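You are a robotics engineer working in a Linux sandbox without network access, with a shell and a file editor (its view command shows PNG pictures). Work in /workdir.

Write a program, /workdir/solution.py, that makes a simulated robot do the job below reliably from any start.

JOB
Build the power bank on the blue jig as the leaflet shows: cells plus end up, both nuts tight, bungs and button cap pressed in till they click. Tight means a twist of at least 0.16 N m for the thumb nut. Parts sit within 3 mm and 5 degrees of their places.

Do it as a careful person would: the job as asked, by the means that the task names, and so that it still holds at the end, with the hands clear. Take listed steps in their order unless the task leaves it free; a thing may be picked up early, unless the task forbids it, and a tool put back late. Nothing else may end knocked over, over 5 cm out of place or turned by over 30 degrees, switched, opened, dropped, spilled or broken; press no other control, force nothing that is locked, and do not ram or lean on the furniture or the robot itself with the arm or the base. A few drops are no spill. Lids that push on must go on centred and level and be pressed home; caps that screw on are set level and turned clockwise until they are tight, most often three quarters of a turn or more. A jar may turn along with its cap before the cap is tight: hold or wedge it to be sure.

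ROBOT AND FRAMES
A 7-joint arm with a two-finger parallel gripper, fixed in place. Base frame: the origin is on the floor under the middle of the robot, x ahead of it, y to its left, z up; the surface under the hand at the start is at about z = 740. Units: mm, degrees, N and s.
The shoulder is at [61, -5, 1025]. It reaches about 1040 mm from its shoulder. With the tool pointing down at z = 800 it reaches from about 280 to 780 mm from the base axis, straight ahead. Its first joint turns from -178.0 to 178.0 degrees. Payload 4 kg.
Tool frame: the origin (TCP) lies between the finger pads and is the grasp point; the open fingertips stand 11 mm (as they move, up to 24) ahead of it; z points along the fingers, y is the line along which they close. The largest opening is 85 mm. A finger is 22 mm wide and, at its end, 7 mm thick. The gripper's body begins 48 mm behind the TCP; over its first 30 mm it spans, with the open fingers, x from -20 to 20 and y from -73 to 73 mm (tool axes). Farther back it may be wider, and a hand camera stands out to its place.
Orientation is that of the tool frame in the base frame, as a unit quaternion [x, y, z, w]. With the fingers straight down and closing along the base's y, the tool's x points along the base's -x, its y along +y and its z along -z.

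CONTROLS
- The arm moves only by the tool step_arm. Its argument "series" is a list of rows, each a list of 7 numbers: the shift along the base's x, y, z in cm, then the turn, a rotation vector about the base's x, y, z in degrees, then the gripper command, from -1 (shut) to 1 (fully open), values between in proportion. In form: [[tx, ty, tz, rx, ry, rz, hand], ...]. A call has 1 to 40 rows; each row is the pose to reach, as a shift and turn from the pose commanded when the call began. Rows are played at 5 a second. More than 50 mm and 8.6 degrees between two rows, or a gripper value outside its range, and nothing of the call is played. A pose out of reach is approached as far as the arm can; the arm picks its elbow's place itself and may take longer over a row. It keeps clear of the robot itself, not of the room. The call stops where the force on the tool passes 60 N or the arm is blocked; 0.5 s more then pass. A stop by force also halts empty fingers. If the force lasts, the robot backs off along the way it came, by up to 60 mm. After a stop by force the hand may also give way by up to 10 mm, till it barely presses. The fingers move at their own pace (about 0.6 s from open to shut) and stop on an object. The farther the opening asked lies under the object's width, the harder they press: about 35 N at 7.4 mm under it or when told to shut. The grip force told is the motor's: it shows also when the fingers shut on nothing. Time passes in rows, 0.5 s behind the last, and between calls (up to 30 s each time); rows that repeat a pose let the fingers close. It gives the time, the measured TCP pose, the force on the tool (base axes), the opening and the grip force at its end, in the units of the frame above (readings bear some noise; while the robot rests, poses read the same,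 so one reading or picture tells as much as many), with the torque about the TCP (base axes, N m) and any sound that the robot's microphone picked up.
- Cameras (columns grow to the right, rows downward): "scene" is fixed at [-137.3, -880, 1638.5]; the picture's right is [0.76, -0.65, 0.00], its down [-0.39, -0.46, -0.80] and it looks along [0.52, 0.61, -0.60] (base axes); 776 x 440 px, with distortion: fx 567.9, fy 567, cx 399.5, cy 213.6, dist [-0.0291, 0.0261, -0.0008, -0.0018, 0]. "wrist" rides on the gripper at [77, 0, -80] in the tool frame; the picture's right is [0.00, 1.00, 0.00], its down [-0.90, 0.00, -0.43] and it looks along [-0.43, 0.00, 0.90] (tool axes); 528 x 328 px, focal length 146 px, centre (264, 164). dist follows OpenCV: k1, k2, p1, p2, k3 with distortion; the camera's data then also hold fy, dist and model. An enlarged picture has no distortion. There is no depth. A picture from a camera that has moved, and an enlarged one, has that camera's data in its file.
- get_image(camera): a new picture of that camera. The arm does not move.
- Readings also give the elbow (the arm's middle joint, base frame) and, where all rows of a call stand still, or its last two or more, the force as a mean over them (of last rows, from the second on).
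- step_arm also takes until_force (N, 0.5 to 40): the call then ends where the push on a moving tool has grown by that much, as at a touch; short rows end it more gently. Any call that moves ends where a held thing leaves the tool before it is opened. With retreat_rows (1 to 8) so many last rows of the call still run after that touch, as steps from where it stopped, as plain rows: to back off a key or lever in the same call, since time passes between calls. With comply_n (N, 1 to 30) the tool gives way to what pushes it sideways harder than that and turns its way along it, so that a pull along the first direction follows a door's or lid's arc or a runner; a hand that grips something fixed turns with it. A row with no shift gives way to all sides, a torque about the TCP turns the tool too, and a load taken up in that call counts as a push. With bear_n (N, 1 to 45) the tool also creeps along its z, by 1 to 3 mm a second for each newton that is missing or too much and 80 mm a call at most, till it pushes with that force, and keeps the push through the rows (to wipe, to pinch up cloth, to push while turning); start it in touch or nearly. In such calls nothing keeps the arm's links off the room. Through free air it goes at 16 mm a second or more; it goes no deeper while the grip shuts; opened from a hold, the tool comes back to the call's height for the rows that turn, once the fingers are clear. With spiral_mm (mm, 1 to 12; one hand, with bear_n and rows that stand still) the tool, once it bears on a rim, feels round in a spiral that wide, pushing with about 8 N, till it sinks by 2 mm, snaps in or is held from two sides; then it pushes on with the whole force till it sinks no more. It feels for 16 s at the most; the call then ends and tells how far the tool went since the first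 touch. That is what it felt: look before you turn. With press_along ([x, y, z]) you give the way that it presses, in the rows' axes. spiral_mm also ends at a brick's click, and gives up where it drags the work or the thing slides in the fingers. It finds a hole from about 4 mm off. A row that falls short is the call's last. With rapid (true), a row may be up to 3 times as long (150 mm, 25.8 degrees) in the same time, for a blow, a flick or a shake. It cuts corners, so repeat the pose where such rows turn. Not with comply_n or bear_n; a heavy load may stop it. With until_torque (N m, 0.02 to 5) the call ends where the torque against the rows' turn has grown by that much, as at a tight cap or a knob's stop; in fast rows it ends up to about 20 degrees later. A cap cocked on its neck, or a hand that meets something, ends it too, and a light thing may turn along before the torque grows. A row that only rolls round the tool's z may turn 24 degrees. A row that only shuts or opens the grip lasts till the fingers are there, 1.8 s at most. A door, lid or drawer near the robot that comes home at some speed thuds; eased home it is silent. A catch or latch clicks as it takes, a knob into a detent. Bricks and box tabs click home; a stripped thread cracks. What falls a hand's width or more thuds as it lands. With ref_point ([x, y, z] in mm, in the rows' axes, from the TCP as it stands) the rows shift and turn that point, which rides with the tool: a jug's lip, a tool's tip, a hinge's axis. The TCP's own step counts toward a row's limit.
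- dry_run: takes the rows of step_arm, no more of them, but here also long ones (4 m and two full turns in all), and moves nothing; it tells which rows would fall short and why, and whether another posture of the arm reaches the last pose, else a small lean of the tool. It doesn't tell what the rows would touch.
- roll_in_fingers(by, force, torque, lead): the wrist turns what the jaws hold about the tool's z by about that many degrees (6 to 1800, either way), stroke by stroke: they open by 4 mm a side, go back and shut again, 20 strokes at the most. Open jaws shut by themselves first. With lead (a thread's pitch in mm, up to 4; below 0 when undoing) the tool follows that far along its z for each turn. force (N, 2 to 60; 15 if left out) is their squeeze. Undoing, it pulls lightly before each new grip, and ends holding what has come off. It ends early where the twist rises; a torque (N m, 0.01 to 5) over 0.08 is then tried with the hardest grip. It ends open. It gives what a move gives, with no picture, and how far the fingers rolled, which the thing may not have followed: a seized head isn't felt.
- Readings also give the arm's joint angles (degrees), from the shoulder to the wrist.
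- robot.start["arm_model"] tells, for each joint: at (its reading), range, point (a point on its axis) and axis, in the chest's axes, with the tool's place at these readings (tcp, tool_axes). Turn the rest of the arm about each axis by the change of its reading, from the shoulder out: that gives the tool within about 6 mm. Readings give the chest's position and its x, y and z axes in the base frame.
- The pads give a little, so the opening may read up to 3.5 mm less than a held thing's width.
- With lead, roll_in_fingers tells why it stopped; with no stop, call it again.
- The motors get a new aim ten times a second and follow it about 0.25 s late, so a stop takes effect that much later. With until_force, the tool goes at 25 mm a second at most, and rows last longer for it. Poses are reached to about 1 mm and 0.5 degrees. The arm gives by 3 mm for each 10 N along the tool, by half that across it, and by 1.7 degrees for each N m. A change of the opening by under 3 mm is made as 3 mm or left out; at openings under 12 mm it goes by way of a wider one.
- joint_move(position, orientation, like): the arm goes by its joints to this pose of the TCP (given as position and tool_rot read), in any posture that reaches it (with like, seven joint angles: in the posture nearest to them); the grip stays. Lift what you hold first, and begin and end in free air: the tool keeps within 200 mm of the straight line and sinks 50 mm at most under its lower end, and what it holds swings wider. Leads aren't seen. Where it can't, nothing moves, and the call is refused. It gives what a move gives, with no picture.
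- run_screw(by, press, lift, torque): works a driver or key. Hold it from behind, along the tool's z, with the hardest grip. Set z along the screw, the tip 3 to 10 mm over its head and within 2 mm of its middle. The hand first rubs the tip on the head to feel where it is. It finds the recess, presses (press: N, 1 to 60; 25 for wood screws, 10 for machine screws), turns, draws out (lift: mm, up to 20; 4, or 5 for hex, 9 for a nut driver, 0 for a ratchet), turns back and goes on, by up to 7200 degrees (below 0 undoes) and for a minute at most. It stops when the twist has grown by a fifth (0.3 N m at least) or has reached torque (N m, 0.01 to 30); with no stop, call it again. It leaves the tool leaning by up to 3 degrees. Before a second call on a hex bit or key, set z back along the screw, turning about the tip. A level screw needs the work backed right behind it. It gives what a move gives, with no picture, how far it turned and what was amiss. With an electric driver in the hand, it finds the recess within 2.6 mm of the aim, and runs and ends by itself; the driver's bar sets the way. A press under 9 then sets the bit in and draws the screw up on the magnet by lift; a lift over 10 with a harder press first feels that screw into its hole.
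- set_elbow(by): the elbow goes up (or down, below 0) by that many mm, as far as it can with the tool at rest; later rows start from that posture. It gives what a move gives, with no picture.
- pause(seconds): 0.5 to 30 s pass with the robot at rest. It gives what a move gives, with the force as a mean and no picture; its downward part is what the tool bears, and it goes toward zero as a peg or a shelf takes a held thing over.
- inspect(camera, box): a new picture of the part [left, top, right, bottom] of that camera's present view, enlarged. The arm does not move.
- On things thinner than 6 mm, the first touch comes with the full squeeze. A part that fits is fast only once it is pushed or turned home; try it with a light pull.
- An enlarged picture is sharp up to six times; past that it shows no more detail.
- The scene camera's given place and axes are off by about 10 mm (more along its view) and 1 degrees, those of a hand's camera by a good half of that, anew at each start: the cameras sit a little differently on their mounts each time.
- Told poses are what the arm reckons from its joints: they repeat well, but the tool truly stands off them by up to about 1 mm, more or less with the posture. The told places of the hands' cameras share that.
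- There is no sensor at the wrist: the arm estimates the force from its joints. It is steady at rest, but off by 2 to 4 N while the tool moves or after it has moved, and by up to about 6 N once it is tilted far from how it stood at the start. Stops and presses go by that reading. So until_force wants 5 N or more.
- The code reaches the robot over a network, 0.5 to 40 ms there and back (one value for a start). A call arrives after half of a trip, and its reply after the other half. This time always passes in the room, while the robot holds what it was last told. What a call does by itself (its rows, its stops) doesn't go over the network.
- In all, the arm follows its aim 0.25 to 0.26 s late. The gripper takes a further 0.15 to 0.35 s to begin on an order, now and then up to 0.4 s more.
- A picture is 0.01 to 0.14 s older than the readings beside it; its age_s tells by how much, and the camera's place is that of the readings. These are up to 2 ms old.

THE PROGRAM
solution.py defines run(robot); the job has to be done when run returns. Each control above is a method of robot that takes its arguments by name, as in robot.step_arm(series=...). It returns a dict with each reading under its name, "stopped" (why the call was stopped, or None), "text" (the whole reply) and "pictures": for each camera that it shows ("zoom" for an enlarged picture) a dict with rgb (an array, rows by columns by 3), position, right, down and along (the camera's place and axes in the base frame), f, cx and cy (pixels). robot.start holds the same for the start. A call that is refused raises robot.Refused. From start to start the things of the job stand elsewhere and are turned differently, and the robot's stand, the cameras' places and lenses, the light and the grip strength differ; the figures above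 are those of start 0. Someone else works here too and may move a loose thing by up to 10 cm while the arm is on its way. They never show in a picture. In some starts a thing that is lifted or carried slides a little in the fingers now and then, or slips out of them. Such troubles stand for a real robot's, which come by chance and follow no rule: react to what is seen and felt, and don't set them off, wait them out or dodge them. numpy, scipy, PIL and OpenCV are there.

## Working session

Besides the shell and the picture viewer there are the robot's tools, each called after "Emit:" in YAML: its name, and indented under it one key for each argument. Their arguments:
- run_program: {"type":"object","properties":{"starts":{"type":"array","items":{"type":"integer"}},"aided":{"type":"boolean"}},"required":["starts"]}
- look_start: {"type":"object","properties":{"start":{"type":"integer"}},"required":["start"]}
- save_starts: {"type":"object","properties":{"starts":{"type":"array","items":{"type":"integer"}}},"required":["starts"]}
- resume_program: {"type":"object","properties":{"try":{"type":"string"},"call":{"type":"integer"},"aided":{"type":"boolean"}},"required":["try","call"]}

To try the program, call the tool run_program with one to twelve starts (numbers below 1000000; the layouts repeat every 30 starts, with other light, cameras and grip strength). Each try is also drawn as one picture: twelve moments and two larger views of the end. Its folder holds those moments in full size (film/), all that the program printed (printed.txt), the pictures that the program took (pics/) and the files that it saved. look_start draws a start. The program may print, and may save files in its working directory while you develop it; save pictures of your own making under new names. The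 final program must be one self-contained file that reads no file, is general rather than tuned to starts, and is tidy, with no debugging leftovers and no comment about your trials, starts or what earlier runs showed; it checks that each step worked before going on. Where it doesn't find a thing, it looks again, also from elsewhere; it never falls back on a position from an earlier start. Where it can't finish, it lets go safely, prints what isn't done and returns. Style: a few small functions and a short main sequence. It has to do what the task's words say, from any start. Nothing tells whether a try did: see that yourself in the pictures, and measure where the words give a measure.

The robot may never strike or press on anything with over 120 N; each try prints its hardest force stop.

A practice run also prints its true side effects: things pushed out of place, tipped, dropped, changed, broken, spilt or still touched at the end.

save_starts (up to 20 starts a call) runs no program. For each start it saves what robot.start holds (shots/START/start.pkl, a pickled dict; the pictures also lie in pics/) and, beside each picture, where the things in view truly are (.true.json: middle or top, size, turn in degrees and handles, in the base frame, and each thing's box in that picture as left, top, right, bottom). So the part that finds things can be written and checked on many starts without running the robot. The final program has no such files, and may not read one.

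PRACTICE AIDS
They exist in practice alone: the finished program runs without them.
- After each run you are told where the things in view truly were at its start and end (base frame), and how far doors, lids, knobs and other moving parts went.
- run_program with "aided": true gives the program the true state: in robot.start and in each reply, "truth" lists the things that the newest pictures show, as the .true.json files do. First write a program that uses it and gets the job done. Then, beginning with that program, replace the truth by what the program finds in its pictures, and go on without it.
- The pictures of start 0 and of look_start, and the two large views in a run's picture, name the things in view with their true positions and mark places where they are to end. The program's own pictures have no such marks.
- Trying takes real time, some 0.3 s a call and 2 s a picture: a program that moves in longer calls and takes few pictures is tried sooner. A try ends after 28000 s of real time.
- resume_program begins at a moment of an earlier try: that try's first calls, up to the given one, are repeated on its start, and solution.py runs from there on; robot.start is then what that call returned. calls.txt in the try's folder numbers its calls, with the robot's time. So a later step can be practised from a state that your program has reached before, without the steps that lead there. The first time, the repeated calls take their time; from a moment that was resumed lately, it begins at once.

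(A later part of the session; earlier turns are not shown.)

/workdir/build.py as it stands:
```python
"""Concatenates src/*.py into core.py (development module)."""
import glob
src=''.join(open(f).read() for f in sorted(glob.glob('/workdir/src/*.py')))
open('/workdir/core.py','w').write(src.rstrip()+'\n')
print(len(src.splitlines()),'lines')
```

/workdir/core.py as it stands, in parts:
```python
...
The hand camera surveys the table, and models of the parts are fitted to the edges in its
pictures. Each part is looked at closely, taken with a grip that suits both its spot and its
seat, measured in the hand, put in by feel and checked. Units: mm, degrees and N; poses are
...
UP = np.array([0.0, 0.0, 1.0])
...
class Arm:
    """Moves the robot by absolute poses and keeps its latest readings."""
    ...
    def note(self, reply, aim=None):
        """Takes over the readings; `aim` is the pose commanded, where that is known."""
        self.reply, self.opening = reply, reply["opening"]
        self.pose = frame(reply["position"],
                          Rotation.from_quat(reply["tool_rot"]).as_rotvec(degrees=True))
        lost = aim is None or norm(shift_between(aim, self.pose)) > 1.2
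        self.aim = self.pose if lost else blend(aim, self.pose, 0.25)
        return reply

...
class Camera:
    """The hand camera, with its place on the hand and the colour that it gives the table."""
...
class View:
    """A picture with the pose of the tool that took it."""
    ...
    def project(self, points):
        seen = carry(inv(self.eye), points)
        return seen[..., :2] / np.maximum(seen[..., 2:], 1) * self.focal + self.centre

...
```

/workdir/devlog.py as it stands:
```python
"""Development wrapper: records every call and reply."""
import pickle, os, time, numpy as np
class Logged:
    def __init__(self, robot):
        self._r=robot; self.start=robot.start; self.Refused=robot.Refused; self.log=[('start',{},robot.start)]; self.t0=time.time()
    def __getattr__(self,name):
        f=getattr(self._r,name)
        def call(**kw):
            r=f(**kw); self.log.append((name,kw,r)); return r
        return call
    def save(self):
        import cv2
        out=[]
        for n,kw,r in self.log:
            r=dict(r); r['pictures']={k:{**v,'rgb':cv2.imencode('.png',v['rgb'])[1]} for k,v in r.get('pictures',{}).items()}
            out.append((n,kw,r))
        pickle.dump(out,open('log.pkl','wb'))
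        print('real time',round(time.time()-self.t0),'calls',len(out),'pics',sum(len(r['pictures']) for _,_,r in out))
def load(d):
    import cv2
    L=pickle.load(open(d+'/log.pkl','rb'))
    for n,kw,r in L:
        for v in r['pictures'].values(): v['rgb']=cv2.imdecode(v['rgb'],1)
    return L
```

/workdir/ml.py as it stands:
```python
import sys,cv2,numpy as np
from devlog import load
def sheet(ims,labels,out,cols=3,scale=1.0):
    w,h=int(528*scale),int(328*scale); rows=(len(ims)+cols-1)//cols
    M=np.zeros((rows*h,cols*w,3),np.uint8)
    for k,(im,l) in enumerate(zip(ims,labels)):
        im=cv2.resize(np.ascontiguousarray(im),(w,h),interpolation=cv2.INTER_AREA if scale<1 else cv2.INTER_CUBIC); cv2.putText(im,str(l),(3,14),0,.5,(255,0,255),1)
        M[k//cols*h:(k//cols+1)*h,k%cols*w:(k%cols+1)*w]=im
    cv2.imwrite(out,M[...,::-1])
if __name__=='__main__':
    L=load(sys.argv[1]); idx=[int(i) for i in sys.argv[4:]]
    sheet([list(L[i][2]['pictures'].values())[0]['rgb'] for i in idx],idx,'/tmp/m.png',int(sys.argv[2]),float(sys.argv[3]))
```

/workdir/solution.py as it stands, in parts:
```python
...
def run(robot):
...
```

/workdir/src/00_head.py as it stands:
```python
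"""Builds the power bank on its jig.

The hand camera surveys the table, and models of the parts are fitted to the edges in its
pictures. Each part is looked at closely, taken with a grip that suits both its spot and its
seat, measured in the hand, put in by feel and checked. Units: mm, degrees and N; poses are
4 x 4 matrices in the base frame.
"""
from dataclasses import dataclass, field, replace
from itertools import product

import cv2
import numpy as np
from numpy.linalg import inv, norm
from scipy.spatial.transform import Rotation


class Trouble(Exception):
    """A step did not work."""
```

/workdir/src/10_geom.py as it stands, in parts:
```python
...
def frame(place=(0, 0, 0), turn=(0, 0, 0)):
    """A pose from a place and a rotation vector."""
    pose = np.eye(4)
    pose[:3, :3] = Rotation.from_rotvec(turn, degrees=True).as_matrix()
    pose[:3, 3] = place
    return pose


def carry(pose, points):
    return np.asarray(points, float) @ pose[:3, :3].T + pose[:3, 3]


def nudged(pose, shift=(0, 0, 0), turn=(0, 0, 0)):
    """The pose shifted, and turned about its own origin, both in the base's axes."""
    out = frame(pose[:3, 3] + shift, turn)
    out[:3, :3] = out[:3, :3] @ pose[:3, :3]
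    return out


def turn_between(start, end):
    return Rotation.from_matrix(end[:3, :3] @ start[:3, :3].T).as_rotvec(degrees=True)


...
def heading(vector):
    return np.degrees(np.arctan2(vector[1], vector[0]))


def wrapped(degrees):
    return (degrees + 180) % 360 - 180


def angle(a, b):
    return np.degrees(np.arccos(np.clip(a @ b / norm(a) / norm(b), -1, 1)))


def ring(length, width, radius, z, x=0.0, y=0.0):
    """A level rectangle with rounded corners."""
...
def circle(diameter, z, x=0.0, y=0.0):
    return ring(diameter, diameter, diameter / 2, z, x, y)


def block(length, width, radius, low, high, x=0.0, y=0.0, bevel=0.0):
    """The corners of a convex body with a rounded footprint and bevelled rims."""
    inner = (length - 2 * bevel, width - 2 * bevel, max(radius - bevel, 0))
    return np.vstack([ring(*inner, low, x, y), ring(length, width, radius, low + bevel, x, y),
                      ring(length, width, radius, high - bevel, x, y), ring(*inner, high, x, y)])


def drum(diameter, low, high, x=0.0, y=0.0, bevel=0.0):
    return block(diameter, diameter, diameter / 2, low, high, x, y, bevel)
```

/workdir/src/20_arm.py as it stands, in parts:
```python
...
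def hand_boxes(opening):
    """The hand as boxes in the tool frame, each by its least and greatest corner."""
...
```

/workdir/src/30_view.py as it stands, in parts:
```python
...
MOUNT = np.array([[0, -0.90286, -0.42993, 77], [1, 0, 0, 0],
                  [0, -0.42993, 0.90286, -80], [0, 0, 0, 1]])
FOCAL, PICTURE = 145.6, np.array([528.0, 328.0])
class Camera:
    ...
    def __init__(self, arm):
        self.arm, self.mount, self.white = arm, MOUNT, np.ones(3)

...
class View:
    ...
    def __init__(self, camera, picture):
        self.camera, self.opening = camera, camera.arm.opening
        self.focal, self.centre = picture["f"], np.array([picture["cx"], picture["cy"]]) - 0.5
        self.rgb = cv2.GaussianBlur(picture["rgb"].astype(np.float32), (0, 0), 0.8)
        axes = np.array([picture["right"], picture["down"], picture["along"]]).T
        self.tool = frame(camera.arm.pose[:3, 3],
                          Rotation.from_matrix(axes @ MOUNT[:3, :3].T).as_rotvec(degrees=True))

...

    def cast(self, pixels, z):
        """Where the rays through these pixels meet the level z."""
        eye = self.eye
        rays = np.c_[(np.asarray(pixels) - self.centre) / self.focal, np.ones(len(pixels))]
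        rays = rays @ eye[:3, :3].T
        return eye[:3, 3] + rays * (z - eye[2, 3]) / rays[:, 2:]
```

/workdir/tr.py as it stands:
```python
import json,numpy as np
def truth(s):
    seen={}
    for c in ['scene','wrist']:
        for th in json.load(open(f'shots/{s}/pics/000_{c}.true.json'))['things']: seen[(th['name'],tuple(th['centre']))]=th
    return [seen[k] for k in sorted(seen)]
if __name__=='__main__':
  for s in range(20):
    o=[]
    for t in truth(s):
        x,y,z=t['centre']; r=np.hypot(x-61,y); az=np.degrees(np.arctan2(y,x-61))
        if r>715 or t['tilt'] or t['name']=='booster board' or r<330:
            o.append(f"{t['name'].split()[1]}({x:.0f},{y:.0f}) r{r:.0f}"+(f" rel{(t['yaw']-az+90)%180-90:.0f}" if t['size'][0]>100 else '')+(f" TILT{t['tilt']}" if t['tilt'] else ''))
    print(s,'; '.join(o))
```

```bash
cd /workdir; cat > off.py <<'E'
"""Offline helpers: rebuild views from a logged run."""
import glob,types,numpy as np,cv2
from devlog import load
from ml import sheet
import core as C
def replay(d):
    L=load(d); robot=types.SimpleNamespace(start=L[0][2]); arm=C.Arm(robot); cam=C.Camera(arm); out={}
    for i,(n,kw,r) in enumerate(L):
        if 'position' in r: arm.note(r)
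        if 'zoom' in r['pictures'] and kw.get('camera')=='wrist': out[i]=C.View(cam,r['pictures']['zoom']); out[i].i=i; out[i].raw=r['pictures']['zoom']['rgb']
    return cam,out
def survey(s):
    cam,v=replay(glob.glob(f'/workdir/runs/01[12]_start{s}')[0]); v=list(v.values()); return cam,v[:15],v[15:]
X,Y=np.mgrid[1000:150:-1,780:-700:-1]
def ortho(views,z=745):
    P=np.dstack([X,Y,np.full(X.shape,z)]); best=np.full(X.shape,9.); out=np.zeros(X.shape+(3,),np.uint8)
    for v in views:
        p=v.project(P).astype(np.float32); d=(abs(p-(264,164))/(264,164)).max(2); m=(d<best)&(d<1); best[m]=d[m]
        out[m]=cv2.remap(v.raw,p[...,0],p[...,1],cv2.INTER_LINEAR)[m]
    return out
E
rm -f /tmp/m.png; python - <<'E'
from off import *
ims=[cv2.resize(ortho(survey(s)[1]),None,fx=.33,fy=.33,interpolation=cv2.INTER_AREA) for s in range(20)]
for k,i in enumerate(ims): cv2.putText(i,str(k),(3,14),0,.5,(255,0,255),1)
cv2.imwrite('/tmp/m.png',np.vstack([np.hstack(ims[k:k+4]) for k in range(0,20,4)])[...,::-1])
E
```

```text
(no output)
```

View /tmp/m.png

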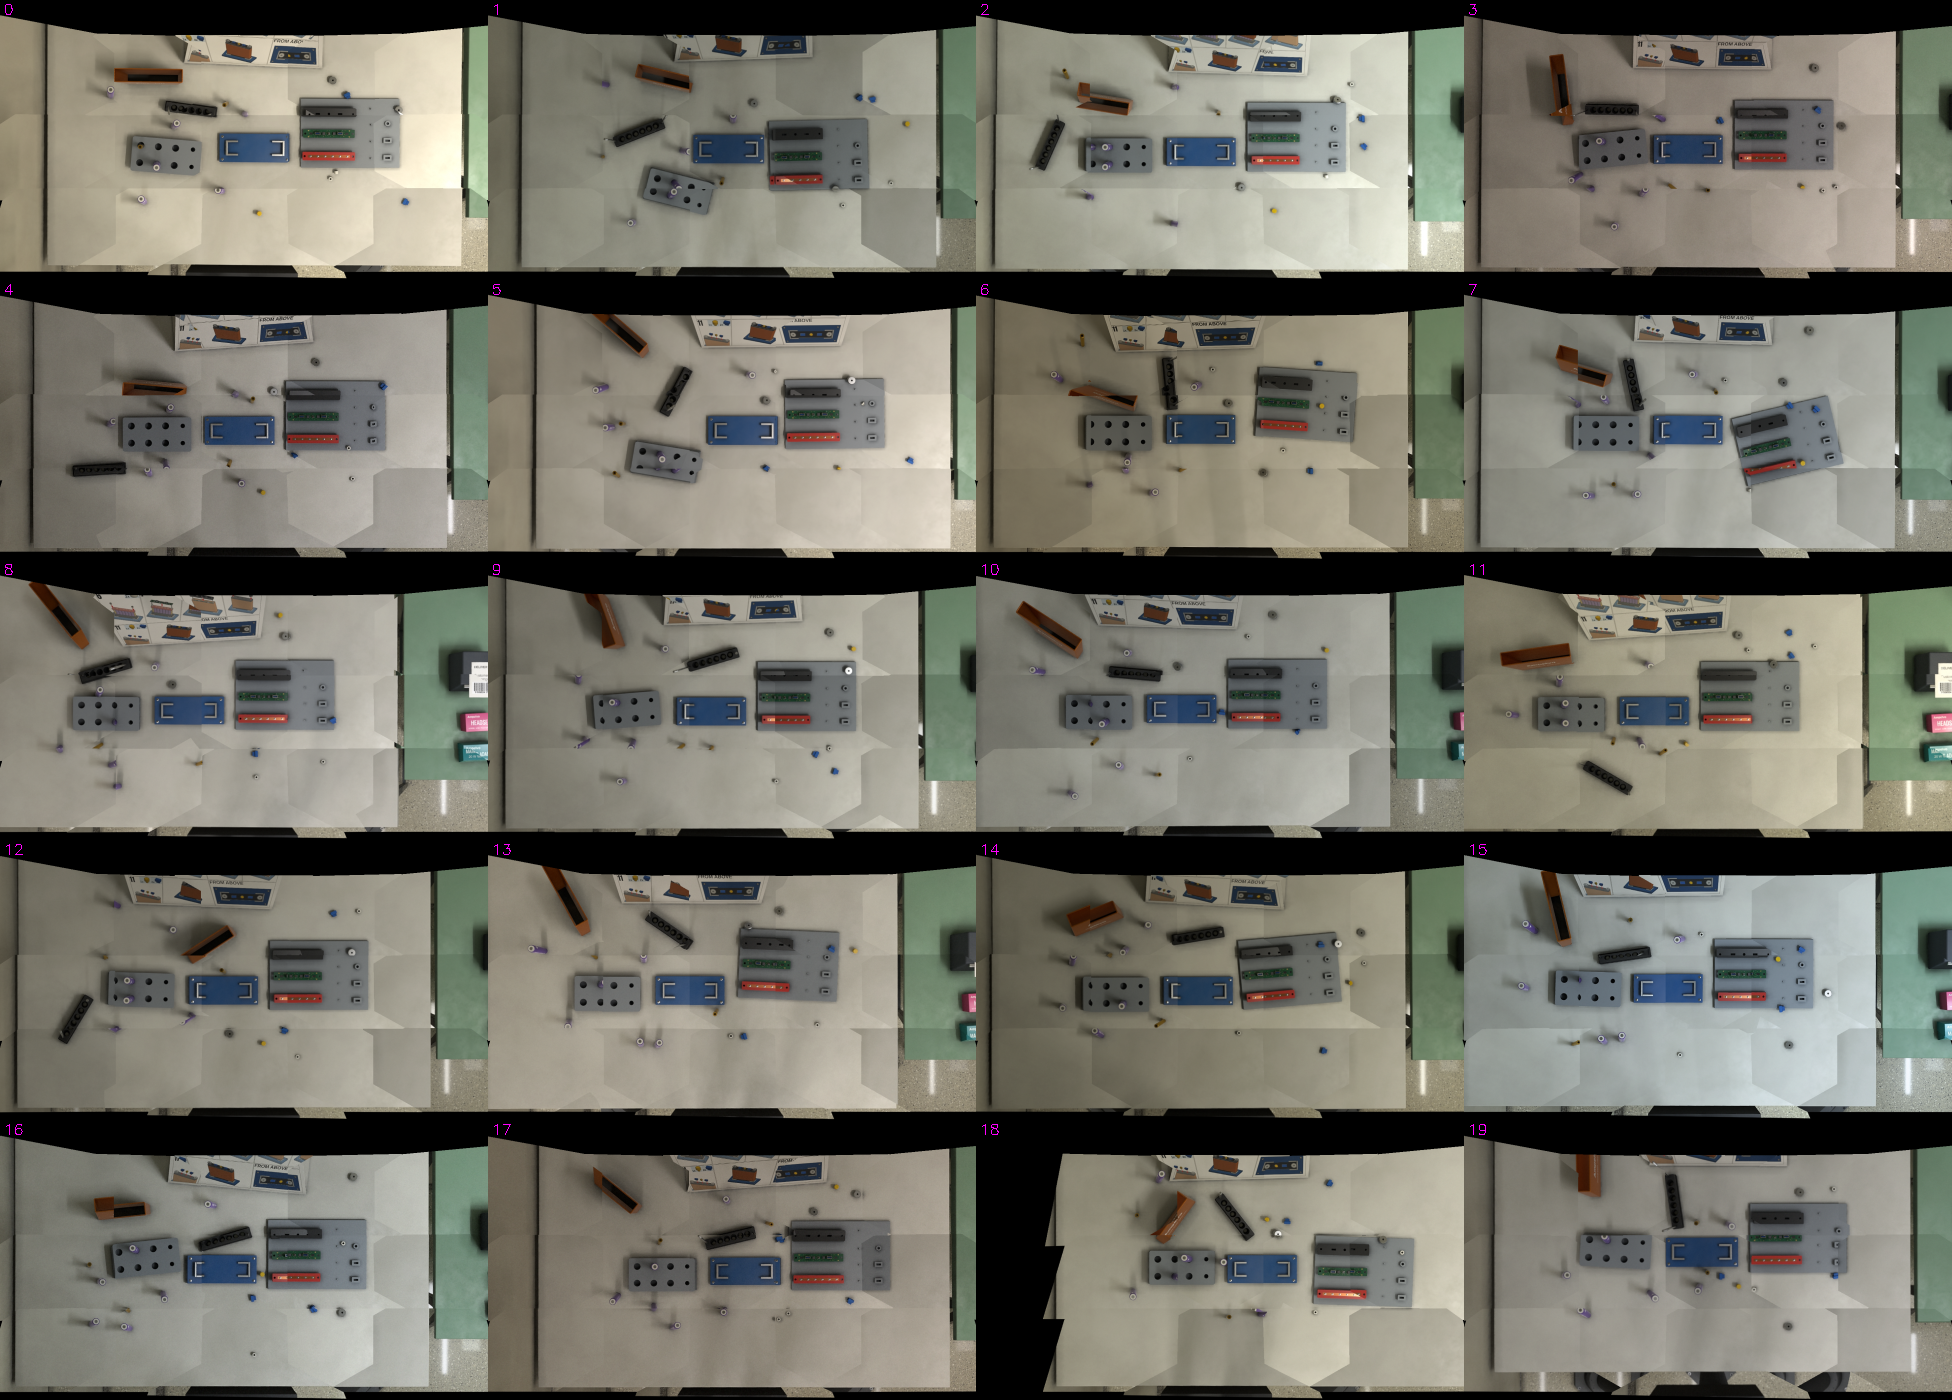

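```bash
cd /workdir; rm -f /tmp/m.png; python - <<'E'
from off import *
from tr import truth
rows=[]
for s in (0,1,2,3,6,7,14,18):
    cam,vs,_=survey(s)
    white=np.median(np.vstack([v.rgb[::8,::8].reshape(-1,3) for v in vs]),0)
    row=[]
    for t in truth(s):
        if t['name'] in('nylon spacer','thumb nut'):
            for v in vs:
                p=v.project(np.array(t['centre']))
                if (p>30).all() and (p<(498,298)).all():
                    x,y=p.astype(int); c=v.rgb[y-30:y+30,x-30:x+30]/white
                    a=cv2.resize(np.clip(c*170,0,255).astype(np.uint8),(120,120),interpolation=cv2.INTER_CUBIC)
                    ch=c/c.mean(2,keepdims=True); b=cv2.resize(np.clip(128+(ch-1)*900,0,255).astype(np.uint8),(120,120))
                    row.append(np.vstack([a,b]))
    row=(row+[np.zeros_like(row[0])]*7)[:7]; rows.append(np.hstack(row)); print(s,white)
cv2.imwrite('/tmp/m.png',np.hstack([np.vstack(rows[:4]),np.vstack(rows[4:])])[...,::-1])
E
```

```text
0 [176.26273 170.64929 148.82166]
1 [123.835205 124.07092  110.71254 ]
2 [161.3738  166.82278 152.67451]
3 [129.46095 124.36453 111.04054]
6 [128.70476 122.87326 101.74728]
7 [144.43723 145.30658 135.8335 ]
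14 [112.928986 113.56821   96.35535 ]
18 [151.9854  147.98141 131.58722]
```

View /tmp/m.png

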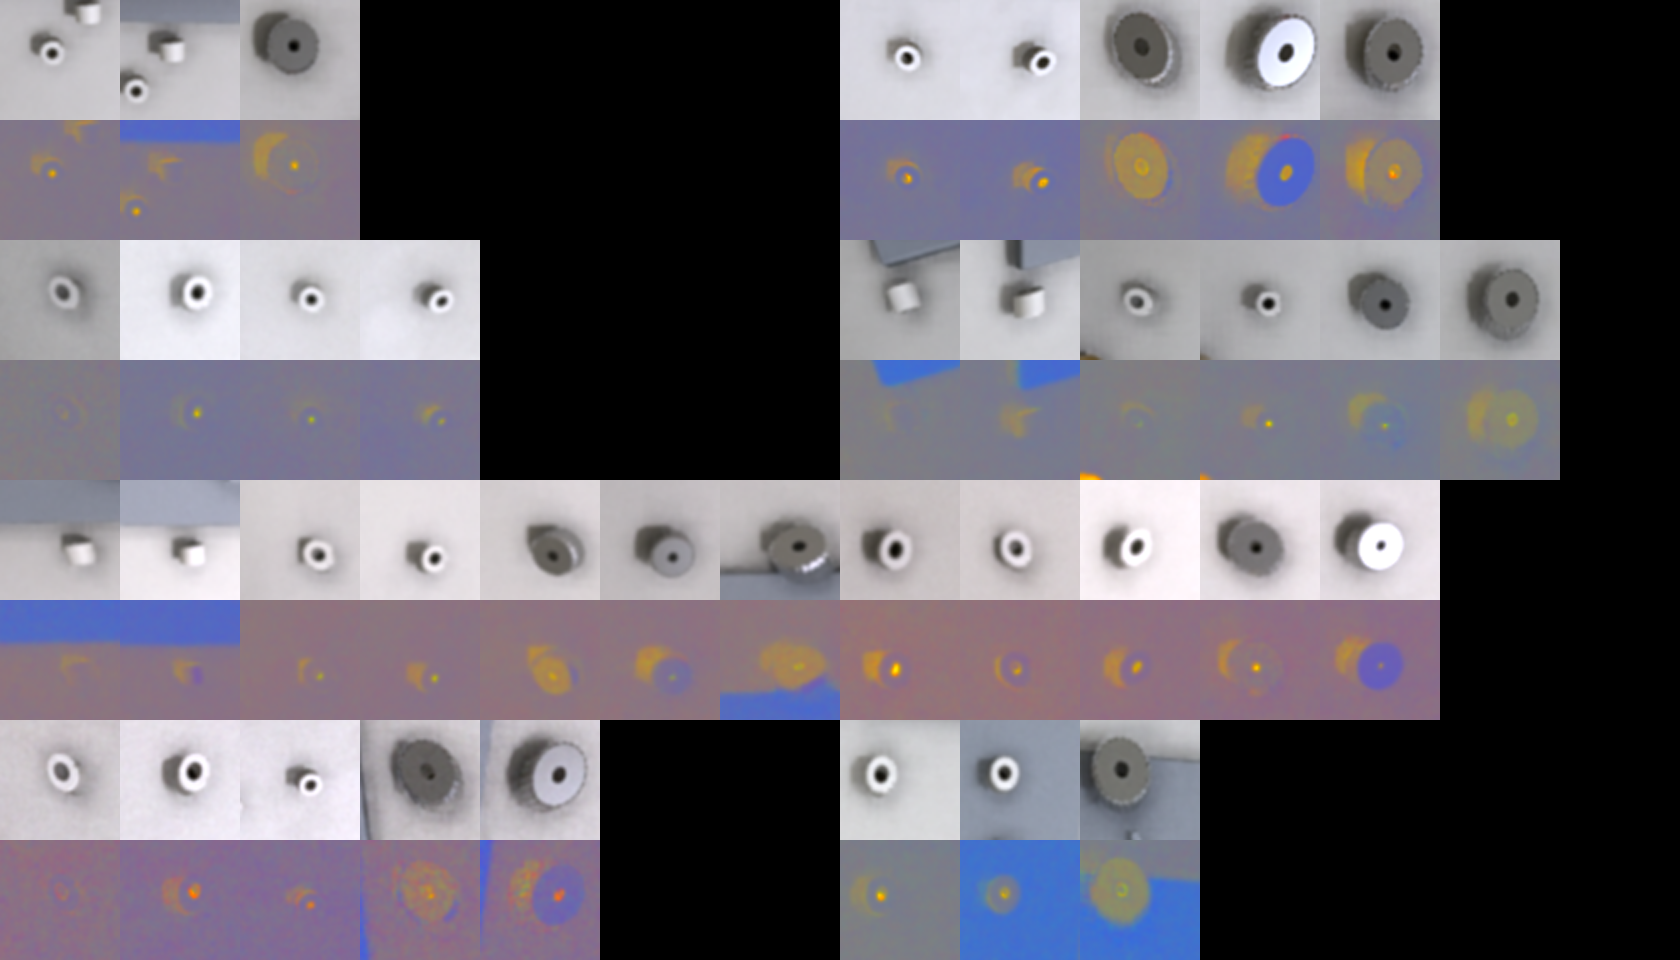

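```bash
cd /workdir; cat > src/25_kinds.py <<'E'
# ---------------------------------------------------------------- what the things look like

def tinted(hue, least, most=2.0):
    """Rates pixels by their hue and saturation, where the table counts as white."""
    def rate(rgb):
        red, green, blue = cv2.split(rgb)
        strength, shade = cv2.cartToPolar(red - (green + blue) / 2, 0.866 * (green - blue))
        strength /= cv2.max(cv2.max(red, green), blue) + 0.1
        return (np.clip(2 - abs(wrapped(np.degrees(shade) - hue)) / 18, 0, 1)
                * np.clip(np.minimum(strength / least - 0.5, 3 - 2 * strength / most), 0, 1))
    return rate


def dark(rgb):
    return np.clip((0.55 - cv2.max(rgb[..., 0], cv2.max(rgb[..., 1], rgb[..., 2]))) / 0.25, 0, 1)


def pale(rgb):
    return 4 * np.log(rgb[..., 1] + 0.1)


def holes(diameter, z, *places):
    return [circle(diameter, z, x) for x in places or (0,)]


def both_ends(height, *rings):
    """The rings on top, and the same on the underside."""
    return [*rings, *((points * (1, 1, -1) + (0, 0, height))[::-1] for points in rings)]


@dataclass(eq=False)
class Kind:
    """A model whose origin is the middle of its underside, with x along its length."""
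    name: str
    colour: object                             # rates pixels; None for bare steel
    bodies: list                               # convex bodies that make its silhouette
    marks: list = field(default_factory=list)  # flat outlines, seen where they run anticlockwise
    extras: list = field(default_factory=list)  # more bodies, that only stand in the way
    count: int = 1
    period: float = 180    # it looks the same after this turn about z; 0 if it is round
    flips: bool = False    # either end may be up
    loose: bool = True
    grip: tuple = (0, 0, 0)  # the width to grip, and from what height to what height

    def __post_init__(self):
        self.corners = np.vstack(self.bodies)
        self.size = np.ptp(self.corners, axis=0)
        self.middle = UP * self.size[2] / 2

    def rests(self):
        """The ways it can rest on a level floor, each with its period about the vertical."""
        turns = [((0, 0, 0), self.period)]
        if self.loose:
            lying = 180 if self.flips else 360
            turns += [((90, 0, 0), lying)] * (self.size[2] > 0.4 * self.size[1])
            turns += [((180, 0, 0), self.period)] * (not self.flips)
            turns += [((0, 90, 0), lying)] * bool(self.period and self.size[0] < 30)
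        for turn, period in turns:
            points = carry(frame(turn=turn), self.corners)
            middle = carry(frame(turn=turn), self.middle)
            yield frame((-middle[0], -middle[1], -points[:, 2].min()), turn), period


RODS = (-69, 69)
POCKETS = (-52.5, -31.5, -10.5, 10.5, 31.5, 52.5)
SLOTS = (-32, 32)
BLUE, GREY = tinted(219, 0.25), tinted(220, 0.06, 0.22)
SOCKETS = [block(21, 13.5, 0, 8, 16, 114.5, -75), block(21, 13.5, 0, 8, 16, 114.5, -25),
           drum(15, 8, 16, 114.5, 25)]

JIG = Kind("jig", BLUE, [block(210, 85, 0, 0, 12)], loose=False,
           marks=[circle(7.6, 13.8, x, y) for x in (-96, 96) for y in (-33.5, 33.5)],
           extras=[block(36, 44, 0, 12, 21, x) for x in (-67, 67)])
TRAY = Kind("tray", GREY, [block(300, 206, 0, 0, 8)], period=360, loose=False,
            marks=[body[-28:] for body in SOCKETS], extras=SOCKETS)
RACK = Kind("rack", GREY, [block(200, 100, 3, 0, 25)], loose=False)
CRADLE = Kind("cradle", dark, [block(158, 32, 3, 0, 8), block(152, 26, 2, 8, 23)],
              marks=holes(18.9, 23, *POCKETS), extras=[drum(5, 23, 120, x) for x in RODS],
              grip=(26, 9, 23))
CELL = Kind("cell", tinted(258, 0.16), [drum(18.3, 0, 65, bevel=0.4)], count=6, period=0,
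            marks=[circle(15.4, 65), circle(8, 65)], grip=(18.3, 0, 65))
PILLAR = Kind("pillar", tinted(42, 0.3), [drum(11.6, 0, 46, bevel=0.6)], count=2, period=0,
              marks=both_ends(46, circle(6, 46)), flips=True, grip=(11.6, 0, 46))
BAR = Kind("contact bar", tinted(3, 0.22), [block(150, 24, 2, 0, 9)],
           marks=both_ends(9, *holes(6.2, 9, *RODS)), grip=(24, 0, 9))
SPACER = Kind("spacer", pale, [drum(11.7, 0, 9, bevel=0.4)], count=2, period=0, flips=True,
              marks=both_ends(9, circle(11, 9), circle(6, 9)), grip=(11.7, 0, 9))
BOARD = Kind("board", tinted(148, 0.14), [block(150, 24, 1, 0, 1.8)],
             marks=holes(6.1, 1.8, *RODS), extras=[block(90, 18, 0, 1.8, 12)], grip=(24, 0, 1.8))
SLEEVE = Kind("sleeve", tinted(23, 0.3), [block(158, 32, 2.8, 0, 91)], flips=True,
              marks=both_ends(91, ring(154, 28, 1, 91)), grip=(32, 0, 91))
LID = Kind("lid", dark, [block(158, 32, 3, 0, 8)], grip=(32, 0, 8),
           marks=both_ends(8, *holes(6.1, 8, *RODS), circle(7.4, 8),
                           *(ring(13.2, 5.6, 0, 8, x) for x in SLOTS)))
NUT = Kind("thumb nut", None, [drum(22.4, 0, 12, bevel=0.8)], count=2, period=0, flips=True,
           marks=both_ends(12, circle(20.8, 12), circle(5.5, 12)), grip=(22.4, 0, 12))
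CAP = Kind("button cap", tinted(54, 0.3), [drum(14, 6, 16.4, bevel=1.2), drum(6.9, 0, 7)],
           period=0, grip=(14, 6, 16.4))
BUNG = Kind("bung", BLUE, [block(19, 12, 1.4, 7, 16, bevel=1.4), block(12.5, 5, 0, 0, 8)],
            count=2, grip=(12, 7, 16))


@dataclass(eq=False)
class Thing:
    kind: Kind
    pose: np.ndarray
    score: float = 0.0

    @property
    def middle(self):
        return carry(self.pose, self.kind.middle)

    def solids(self):
        return [carry(self.pose, body) for body in self.kind.bodies + self.kind.extras]


E
python - <<'E'
s=open('/workdir/src/30_view.py').read()
s=s[:s.index('    def cast(')]+'''    def scale(self, point):
        """Pixels to the mm at a point."""
        return self.focal / max(carry(inv(self.eye), point)[2], 1)

    def shows(self, points, margin=3):
        """Which of the points are in the picture and not behind the hand."""
        pixels = self.project(points)
        eye = self.camera.mount[:3, 3]
        rays = carry(inv(self.tool), points)[:, None, None] - eye
        cuts = (hand_boxes(self.opening)[:9] - eye) / np.where(abs(rays) < 1e-6, 1e-6, rays)
        enter, leave = cuts.min(2).max(2), cuts.max(2).min(2)
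        hidden = ((enter < leave) & (enter > 0) & (enter < 0.97)).any(1)
        return (pixels > margin).all(1) & (pixels < PICTURE - 1 - margin).all(1) & ~hidden

    def tone(self, kind):
        """How much each pixel has the colour of this kind."""
        if kind.colour not in self.tones:
            self.tones[kind.colour] = kind.colour(self.rgb / self.camera.white)
        return self.tones[kind.colour]

    def outline(self, kind, pose, count):
        """Points on the model's edges, their normals in the picture, and which are silhouette."""
        loops, rims = [], len(kind.bodies)
        for k, points in enumerate(kind.bodies + kind.marks):
            pixels = self.project(carry(pose, points)).astype(np.float32)
            if k < rims or cv2.contourArea(pixels, True) < -3:
                hull = cv2.convexHull(pixels, returnPoints=False)[:, 0]
                hull = np.r_[hull, hull[0]]
                steps = np.diff(pixels[hull], axis=0)
                sides = np.maximum(norm(steps, axis=1), 1e-6)
                loops.append((points[hull], pixels[hull[1:]], sides,
                              steps[:, ::-1] * (1, -1) / sides[:, None]))
        gap = sum(sides.sum() for _, _, sides, _ in loops) / count
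        found = []
        for k, (points, _, sides, normals) in enumerate(loops):
            ends = np.r_[0, np.cumsum(sides)]
            number = max(int(ends[-1] / gap), 6)
            along = (np.arange(number) + 0.5) * ends[-1] / number
            side = np.searchsorted(ends, along) - 1
            share = ((along - ends[side]) / sides[side])[:, None]
            spots = points[side] * (1 - share) + points[side + 1] * share
            keep = np.ones(number, bool)
            for _, corners, _, outward in (loops[:k] + loops[k + 1:rims]) * (k < rims):
                offsets = self.project(carry(pose, spots))[:, None] - corners
                keep &= (offsets * outward).sum(2).max(1) > -0.5
            found.append((spots[keep], normals[side][keep], np.full(keep.sum(), k < rims)))
        return [np.concatenate(column) for column in zip(*found)]

    def edges(self, kind, pose, reach):
        """Pairs points of the model with the picture's edges up to `reach` pixels from them."""
        points, normals, rim = self.outline(kind, pose, 160)
        seen = self.shows(carry(pose, points))
        points, normals, rim = points[seen], normals[seen], rim[seen]
        pixels = self.project(carry(pose, points))
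        if not len(points):
            return points, pixels, normals, np.zeros(0)
        offsets = np.arange(-int(2 * reach) - 5, int(2 * reach) + 6) / 2
        line = (pixels[:, None] + offsets[:, None] * normals[:, None]).astype(np.float32)
        colours = sample(self.rgb, line)
        slope = norm(colours[:, 5:-3] - colours[:, 3:-5], axis=2)
        weight = slope / (slope + 0.05 * colours[:, 4:-4].mean(2) + 2)
        if kind.colour:
            tone = sample(self.tone(kind), line)
            weight[rim] *= np.clip(2 * (tone[:, :-8] - tone[:, 8:]), 0.25, 1)[rim]
        offsets = offsets[5:-5]
        before, peak, after = slope[:, :-2], slope[:, 1:-1], slope[:, 2:]
        weight = weight[:, 1:-1] * ((peak >= before) & (peak > after))
        best = np.arange(len(points)), np.argmax(
            weight * np.sqrt(peak) * np.exp(-(offsets / reach) ** 2), axis=1)
        fine = (before - after)[best] / np.minimum((before - 2 * peak + after)[best], -1e-6)
        pixels += (offsets[best[1]] + np.clip(fine, -1, 1) / 4)[:, None] * normals
        return points, pixels, normals, weight[best]

    def evidence(self, kind, shrink):
        """For 16 ways of the normal, maps of the edges that could be silhouette or marks."""
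        def small(picture):
            return cv2.resize(picture, None, fx=shrink, fy=shrink, interpolation=cv2.INTER_AREA)

        def slopes(picture):
            return [cv2.Sobel(picture, -1, x, 1 - x) / 8 for x in (1, 0)]

        rgb = small(self.rgb)
        across, down = slopes(rgb / (cv2.blur(rgb.mean(2), (3, 3))[..., None] + 40)
                              * np.float32(0.25) + np.log(rgb + 20) * np.float32(0.75))
        xx, xy, yy = (across * across).sum(2), (across * down).sum(2), (down * down).sum(2)
        strength = np.sqrt(xx + yy)
        tone = slopes(small(self.tone(kind))) if kind.colour else None
        maps = np.zeros((2, 16, *strength.shape), np.float32)
        for way in range(16):
            c, s = np.float32(np.cos(way * np.pi / 8)), np.float32(np.sin(way * np.pi / 8))
            share = (c * c * xx + 2 * c * s * xy + s * s * yy) / (xx + yy + 1e-9)
            edge = share ** 3 * strength / (strength + 0.06)
            gate = np.clip(-6 * (c * tone[0] + s * tone[1]), 0.25, 1) if tone else 1
            for rim, layer in enumerate((edge, edge * gate)):
                maps[rim, way] = cv2.GaussianBlur(layer, (3, 3), 0)
        return np.pad(maps, ((0, 0), (0, 0), (1, 1), (1, 1)), constant_values=0.12)


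def sample(picture, places):
    return cv2.remap(picture, places, None, cv2.INTER_LINEAR, borderMode=cv2.BORDER_REPLICATE)


'''
s=s.replace("self.camera, self.opening = camera, camera.arm.opening","self.camera, self.opening, self.tones = camera, camera.arm.opening, {}").replace("arm, MOUNT, np.ones(3)","arm, MOUNT, np.ones(3, np.float32)")
open('/workdir/src/30_view.py','w').write(s)
E
cat > src/40_find.py <<'E'
# ---------------------------------------------------------------- finding and measuring things

RESTING = (20, 20, 1.0, 0.5, 0.5, 20)  # how far a pose may be off: shifts, then turns
TIPPED = (20, 20, 5, 20, 20, 20)


def adjust(kind, views, place, slack, reaches):
    """Finds the numbers for which the pose `place(numbers)` best fits the pictures' edges."""
    numbers, firmness = np.zeros(len(slack)), np.diag(1 / np.square(slack))
    for reach in reaches:
        pairs = [(view, *view.edges(kind, place(numbers), reach)) for view in views]

        def misses(values):
            pose = place(values)
            return np.concatenate([((view.project(carry(pose, points)) - pixels) * normals).sum(1)
                                   for view, points, pixels, normals, _ in pairs])

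        weight = np.concatenate([pair[-1] for pair in pairs]) ** 2
        miss = misses(numbers)
        slope = np.array([misses(numbers + 0.01 * unit) - miss for unit in np.eye(len(slack))]) * 100
        change = np.zeros(len(slack))
        for _ in range(5):
            trust = weight / (1 + (3 * (miss + change @ slope) / reach) ** 2) / reach
            change = -np.linalg.solve(slope * trust @ slope.T + firmness,
                                      slope @ (trust * miss) + firmness @ numbers)
        numbers = numbers + change
    return place(numbers)


def rate(kind, pose, views):
    """The share of the model's outline that the pictures bear out."""
    total, count = 0.0, 40
    for view in views:
        reach = max(1.5, 0.6 * view.scale(pose[:3, 3]))
        points, pixels, normals, weight = view.edges(kind, pose, reach)
        miss = ((view.project(carry(pose, points)) - pixels) * normals).sum(1)
        total, count = total + weight @ np.exp(-(miss / reach) ** 2), count + len(points)
    return total / max(count - 40, 60)


def fit(thing, views, slack=RESTING, off=2.0, axes=np.eye(3)):
    """The thing moved onto its edges from up to `off` mm away; the slack is along `axes`."""
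    kind, pivot = thing.kind, thing.pose @ frame(thing.kind.middle)

    def place(numbers):
        return nudged(pivot, axes @ numbers[:3], axes @ numbers[3:]) @ frame(-kind.middle)

    widest = max(2.5, off * max(view.scale(thing.middle) for view in views))
    pose = adjust(kind, views, place, slack, np.geomspace(widest, max(1.5, widest / 6), 5))
    return Thing(kind, pose, rate(kind, pose, views))


def scan(kind, views, poses, shifts, step):
    """Tries every pose at every shift; gives each pose at its best shift, the best first."""
    middle = carry(poses[0], kind.middle)
    scores = np.zeros((len(poses), len(shifts)))
    for view in views:
        shrink = min(1.0, 1.2 / step / view.scale(middle))
        maps = view.evidence(kind, shrink)
        moves = view.project(middle + shifts) - view.project(middle)
        for score, pose in zip(scores, poses):
            points, normals, rim = view.outline(kind, pose, 48)
            at = np.rint((view.project(carry(pose, points)) + moves[:, None] + 0.5) * shrink + 0.5)
            at = np.clip(at, 0, np.array(maps.shape[:1:-1]) - 1).astype(int)
            way = np.rint(np.arctan2(normals[:, 1], normals[:, 0]) * 8 / np.pi).astype(int) % 16
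            score += maps[rim.astype(int), way, at[..., 1], at[..., 0]].mean(1)
    things = [Thing(kind, nudged(pose, shifts[score.argmax()]), score.max() / len(views))
              for pose, score in zip(poses, scores)]
    return sorted(things, key=lambda thing: -thing.score)


def search(kind, views, spot, span, floors, tries=2):
    """The likeliest way for a thing of this kind to rest within `span` mm of the spot."""
    step, best = span / 10, []
    grid = np.linspace(-span, span, 21)
    shifts = np.array(list(product(grid, grid, np.subtract(floors, floors[0]))))
    for rest, period in kind.rests():
        length = np.ptp(carry(rest, kind.corners), axis=0)[:2].max()
        yaws = np.linspace(0, period, int(np.radians(period) * length / step / 3.5) + 1, False)
        poses = [frame((*spot[:2], floors[0]), (0, 0, yaw)) @ rest for yaw in yaws]
        best += scan(kind, views, poses, shifts, step)[:tries]
    top = max(thing.score for thing in best)
    return max((fit(thing, views, off=1.5 * step) for thing in best if thing.score > 0.75 * top),
               key=lambda thing: thing.score)


def hints(kind, view, z, known):
    """How much each pixel suggests a thing of this kind that isn't known yet."""
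    if kind.colour in (None, pale):
        size = int(26 * view.focal / (view.eye[2, 3] - z)) | 1
        light, window = np.log(view.rgb[..., 1] + 20), np.ones((size, size), np.uint8)
        picture = 3 * (cv2.morphologyEx(light, cv2.MORPH_CLOSE, window)
                       - cv2.morphologyEx(light, cv2.MORPH_OPEN, window))
    else:
        picture = view.tone(kind).copy()
    for thing in known:
        solids = thing.solids()
        for solid in solids[thing.kind in (TRAY, RACK) and kind.loose:]:
            pixels = cv2.convexHull(view.project(solid).clip(-9999, 9999).astype(np.int32))
            cv2.fillConvexPoly(picture, pixels, 0)
            cv2.polylines(picture, [pixels], True, 0, 5)
    return np.minimum(picture, 1)


def spots(kind, views, area, z, known):
    """Places in the area (least and greatest x, y) where such a thing may be, the likeliest first."""
    corner, size = area[0], ((area[1] - area[0]) / 2).astype(int)
    total, cover = np.zeros((2, size[1], size[0]), np.float32)
    for view in views:
        lens = np.array([[view.focal, 0, view.centre[0]], [0, view.focal, view.centre[1]], [0, 0, 1]])
        warp = lens @ inv(view.eye)[:3] @ [[2, 0, corner[0]], [0, 2, corner[1]], [0, 0, z], [0, 0, 1]]
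        picture = hints(kind, view, z, known)
        for layer, source in ((total, picture), (cover, np.ones_like(picture))):
            layer += cv2.warpPerspective(source, warp, tuple(map(int, size)),
                                         flags=cv2.INTER_LINEAR | cv2.WARP_INVERSE_MAP)
    radius = kind.size[:2].max() / 4
    heat = cv2.GaussianBlur(total / np.maximum(cover, 1), (0, 0), radius * 0.6)
    least = 0.02 * kind.size[1] / kind.size[0]
    while heat.max() > max(least, 0):
        _, top, _, at = cv2.minMaxLoc(heat)
        least = max(least, top * 0.08)
        cv2.circle(heat, at, int(radius * 1.5) + 2, 0, -1)
        yield np.r_[corner + 2 * np.array(at), z]


def discover(kind, views, area, table, known):
    """Things of this kind that the pictures seem to show in the area, the best first."""
    found, span = [], 8 + 0.18 * kind.size.max()
    limit = 30 if kind.colour in (None, pale) else 2 * kind.count + 2
    floors = table + np.array([0, 8, 16][:1 + kind.loose + (kind in (BAR, BOARD, LID))])
    for spot in islice(spots(kind, views, area, table + kind.middle[2] + 3, known), limit):
        near = [view for view in views if view.shows(spot[None], -0.2 * kind.size[0])[0]]
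        if near:
            found.append(search(kind, near, spot, span, floors, tries=1))
    distinct = []
    for thing in sorted(found, key=lambda thing: -thing.score):
        if all(norm((thing.middle - other.middle)[:2]) > 0.9 * kind.size[1] for other in distinct):
            distinct.append(thing)
    return distinct


def calibrate(camera, jig, views):
    """Corrects the camera's place on the hand from several views of the jig."""
    def place(numbers):
        camera.mount = MOUNT @ frame(numbers[6:9], numbers[9:])
        return nudged(jig.pose, numbers[:3], numbers[3:6])

    slack = (20, 20, 20, 0.01, 0.01, 5, 8, 8, 8, 1, 1, 1)
    pose = adjust(JIG, views, place, slack, (40, 30, 20, 12, 8, 5, 3, 2, 1.5, 1.5))
    return Thing(JIG, pose, rate(JIG, pose, views))


E
sed -i 's/from itertools import product/from itertools import islice, product/' src/00_head.py
cat >> off.py <<'E'
def draw(v,things,crop=None):
    im=v.raw.copy()
    for t in things:
        if (C.carry(C.inv(v.eye),t.middle)[2]<20): continue
        P,n,rim=v.outline(t.kind,t.pose,90); P=C.carry(t.pose,P)
        for p in v.project(P[v.shows(P)]): cv2.circle(im,tuple((p*16).astype(int)),6,(255,0,255),-1,cv2.LINE_AA,4)
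    if crop:
        c=v.project(things[0].middle); im=cv2.getRectSubPix(im,(crop,crop*328//528),tuple(map(float,c)))
    return im
def desc(t): 
    m=t.middle; return f"{t.kind.name[-6:]}({m[0]:.1f},{m[1]:.1f},{m[2]:.1f}) yaw{C.heading(t.pose[:3,0]):.1f} tilt{C.angle(t.pose[:3,2],C.UP):.0f} s{t.score:.2f}"
def calibrated(s):
    cam,vs,cs=survey(s)
    cam.white=np.median(np.vstack([v.rgb[::8,::8].reshape(-1,3) for v in vs]),0).astype(np.float32)
    jig=C.discover(C.JIG,vs,np.array([(400,-300),(700,400)]),740,[])[0]
    near=[v for v in vs if v.shows(jig.middle[None],-30)[0]]
    jig=C.calibrate(cam,jig,cs+near)
    return cam,vs,cs,jig
E
python build.py; python - <<'E'
from off import *
import time
for s in range(0,20):
    t=time.time(); cam,vs,cs,jig=calibrated(s); d=C.inv(C.MOUNT)@cam.mount
    print(s,desc(jig),d[:3,3].round(1),C.turn_between(np.eye(4),d).round(2),round(time.time()-t,1))
E
```

```text
628 lines
0 jig(546.4,4.7,745.2) yaw89.9 tilt0 s0.76 [ 5.3 -1.   1.3] [-1.02  0.02 -0.38] 0.6
1 jig(546.2,54.8,745.2) yaw90.0 tilt0 s0.74 [-2.9  4.7  3.8] [ 0.47 -0.14 -0.15] 0.7
2 jig(545.7,104.5,745.8) yaw89.8 tilt0 s0.72 [-2.2 -1.8 -6.3] [ 0.23 -0.57 -0.23] 0.7
3 jig(546.4,104.4,747.3) yaw90.1 tilt0 s0.73 [ 0.4  2.7 -0.7] [ 0.2  -0.23 -0.48] 0.6
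4 jig(546.4,55.1,745.6) yaw90.2 tilt0 s0.74 [ 4.3 -3.9 -6.1] [-0.53 -0.71 -0.35] 0.7
5 jig(546.0,5.3,745.9) yaw89.9 tilt0 s0.73 [-1.1 -4.6  1. ] [-0.38  0.39  0.07] 0.7
6 jig(545.6,105.6,748.9) yaw90.0 tilt0 s0.73 [-2.7  1.6  0.2] [-0.11 -0.29 -0.33] 0.6
7 jig(545.9,104.7,746.7) yaw89.8 tilt0 s0.76 [-3.2 -1.5  0.1] [-0.24  0.22 -0.16] 0.6
8 jig(545.9,205.9,745.2) yaw89.9 tilt0 s0.72 [ 4.2  2.4 -8.1] [ 0.06 -0.27 -0.41] 0.7
9 jig(545.6,104.6,745.6) yaw90.0 tilt1 s0.70 [-4.  -2.3 -8.4] [-0.19  0.4   0.15] 0.6
10 jig(547.5,155.4,745.0) yaw90.0 tilt0 s0.71 [-1.7  2.2 -4.8] [-0.13  0.48  0.35] 0.7
11 jig(546.1,206.0,745.3) yaw90.0 tilt0 s0.69 [ 3.2 -0.9 -3.8] [ 0.23 -0.78 -0.13] 0.7
12 jig(544.7,104.7,746.4) yaw90.1 tilt0 s0.69 [-1.6 -1.1 -4.9] [-0.47  0.12  0.03] 0.6
13 jig(546.1,155.2,746.0) yaw90.0 tilt0 s0.71 [10.5 -1.7  1. ] [0.11 0.44 0.18] 0.7
14 jig(546.3,105.2,745.4) yaw90.1 tilt0 s0.70 [ 0.6 -0.3 -4. ] [0.22 0.19 0.24] 0.6
15 jig(545.7,155.2,744.9) yaw89.9 tilt0 s0.78 [4.1 3.  2.1] [-0.24  0.49 -0.09] 0.6
16 jig(545.5,104.2,745.4) yaw90.1 tilt0 s0.73 [-2.1  3.  -3.8] [-0.19  1.05  0.04] 0.6
17 jig(545.9,4.7,745.0) yaw89.9 tilt0 s0.75 [  0.1   0.9 -14. ] [-0.15 -0.28  0.04] 0.7
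18 jig(547.1,-89.4,740.9) yaw90.1 tilt0 s0.72 [-0.4  0.9 -0.5] [-0.1   0.48 -0.02] 0.5
19 jig(596.9,55.1,748.6) yaw90.2 tilt1 s0.64 [4.1 0.9 5.6] [ 0.27 -0.11 -0.1 ] 0.7
```

```bash
cd /workdir; python - <<'E'
s=open('/workdir/src/40_find.py').read()
s=s.replace("return nudged(jig.pose, numbers[:3], numbers[3:6])","return frame(jig.pose[:3, 3] + numbers[:3], UP * (heading(jig.pose[:3, 0]) + numbers[3]))").replace("frame(numbers[6:9], numbers[9:])","frame(numbers[4:7], numbers[7:])").replace("(20, 20, 20, 0.01, 0.01, 5, 8, 8, 8, 1, 1, 1)","(20, 20, 20, 5, 8, 8, 8, 1, 1, 1)")
open('/workdir/src/40_find.py','w').write(s)
E
python build.py; rm -f /tmp/m.png; python - <<'E'
from off import *
import time
def rect(v,T,z,w,h,k=2):
    x,y=np.meshgrid(np.arange(-w/2,w/2,1/k),-np.arange(-h/2,h/2,1/k))
    return cv2.remap(v.raw,v.project(C.carry(T,np.dstack([x,y,np.full(x.shape,z)]))).astype(np.float32),None,cv2.INTER_CUBIC)
rows=[]
for s in (0,2,4,5,16,17):
    cam,vs,cs,jig=calibrated(s); area=jig.middle[:2]+np.array([(-340,-615),(420,615)]); z=jig.pose[2,3]
    tr=C.discover(C.TRAY,vs,area,z,[jig]); rk=C.discover(C.RACK,vs,area,z,[jig,tr[0]])
    print(s,desc(jig),[desc(t) for t in tr],[desc(t) for t in rk])
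    if s in (2,4):
        def best(p): return min(vs,key=lambda v:np.abs((v.project(p)-(264,164))/(264,164)).max())
        T=tr[0].pose; R=rk[0].pose
        rows.append(np.hstack([rect(best(C.carry(T,(90,0,8))),T,16,320,220),rect(best(C.carry(T,(-60,0,8))),T,8,320,220),rect(best(rk[0].middle),R,25,220,220)]))
cv2.imwrite('/tmp/m.png',np.vstack(rows)[...,::-1])
E
```

```text
628 lines
0 jig(546.4,4.4,745.1) yaw89.9 tilt0 s0.75 ['tray(591.4,-286.1,742.6) yaw-90.0 tilt0 s0.48', 'tray(560.2,-517.9,743.1) yaw0.0 tilt0 s0.26', 'tray(591.6,-62.5,743.1) yaw-90.1 tilt0 s0.14', 'tray(575.2,305.7,743.1) yaw-100.5 tilt0 s0.07'] ['rack(523.3,273.5,750.3) yaw85.6 tilt0 s0.66', 'rack(498.1,-562.3,751.6) yaw0.1 tilt0 s0.30', 'rack(531.1,375.5,751.2) yaw85.7 tilt0 s0.18', 'rack(519.9,154.9,751.7) yaw90.1 tilt0 s0.14']
2 jig(545.7,104.4,745.7) yaw89.8 tilt0 s0.71 ['tray(589.8,-184.3,743.9) yaw-90.2 tilt0 s0.46', 'tray(774.6,-51.5,743.8) yaw-90.2 tilt0 s0.18', 'tray(585.6,287.3,743.8) yaw-89.9 tilt0 s0.15'] ['rack(536.1,354.2,751.2) yaw89.9 tilt0 s0.57', 'rack(915.1,25.6,752.2) yaw75.6 tilt0 s0.29', 'rack(536.1,445.1,751.6) yaw90.0 tilt0 s0.28', 'rack(889.8,-95.6,752.2) yaw61.7 tilt0 s0.11']
4 jig(546.4,55.2,745.3) yaw90.2 tilt0 s0.74 ['tray(591.7,-234.7,742.6) yaw-90.0 tilt0 s0.53', 'tray(470.0,249.3,743.3) yaw89.2 tilt0 s0.14', 'tray(777.9,-155.4,743.4) yaw87.3 tilt0 s0.12'] ['rack(536.0,305.3,750.8) yaw90.1 tilt0 s0.64', 'rack(537.5,188.6,751.6) yaw91.4 tilt0 s0.21', 'rack(536.0,409.9,751.5) yaw90.0 tilt0 s0.21', 'rack(870.1,149.5,751.8) yaw84.2 tilt0 s0.14']
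5 jig(545.9,4.9,749.5) yaw89.9 tilt0 s0.71 ['tray(596.3,-272.6,746.7) yaw-89.2 tilt0 s0.47', 'tray(593.4,-61.4,747.5) yaw-89.3 tilt0 s0.15', 'tray(782.1,-138.3,747.5) yaw87.3 tilt0 s0.10', 'tray(503.5,274.6,747.6) yaw-98.6 tilt0 s0.09'] ['rack(446.7,240.9,755.6) yaw80.6 tilt0 s0.42', 'rack(862.2,-177.1,755.9) yaw90.9 tilt0 s0.18', 'rack(426.9,119.7,756.0) yaw80.7 tilt0 s0.09']
16 jig(545.5,104.3,745.3) yaw90.0 tilt0 s0.73 ['tray(590.9,-187.1,743.4) yaw89.9 tilt1 s0.40', 'tray(775.2,-147.2,743.0) yaw91.1 tilt0 s0.17', 'tray(617.9,294.0,743.4) yaw95.8 tilt0 s0.13'] ['rack(578.3,334.2,751.0) yaw96.5 tilt0 s0.50', 'rack(567.4,430.0,751.7) yaw96.4 tilt0 s0.23', 'rack(582.0,213.0,751.9) yaw90.2 tilt0 s0.12', 'rack(843.6,-38.4,751.8) yaw84.0 tilt0 s0.12']
17 jig(545.9,4.7,744.9) yaw89.9 tilt0 s0.75 ['tray(590.8,-285.8,742.6) yaw-89.9 tilt0 s0.50', 'tray(586.9,185.8,743.0) yaw-88.9 tilt0 s0.19', 'tray(595.7,-93.4,742.9) yaw86.7 tilt0 s0.16', 'tray(775.0,-243.2,743.0) yaw85.3 tilt0 s0.11'] ['rack(535.9,255.1,750.3) yaw90.1 tilt0 s0.64', 'rack(928.4,111.3,751.4) yaw81.6 tilt0 s0.28', 'rack(536.3,143.8,750.6) yaw90.3 tilt0 s0.27', 'rack(536.0,360.3,751.2) yaw89.8 tilt0 s0.17']
```

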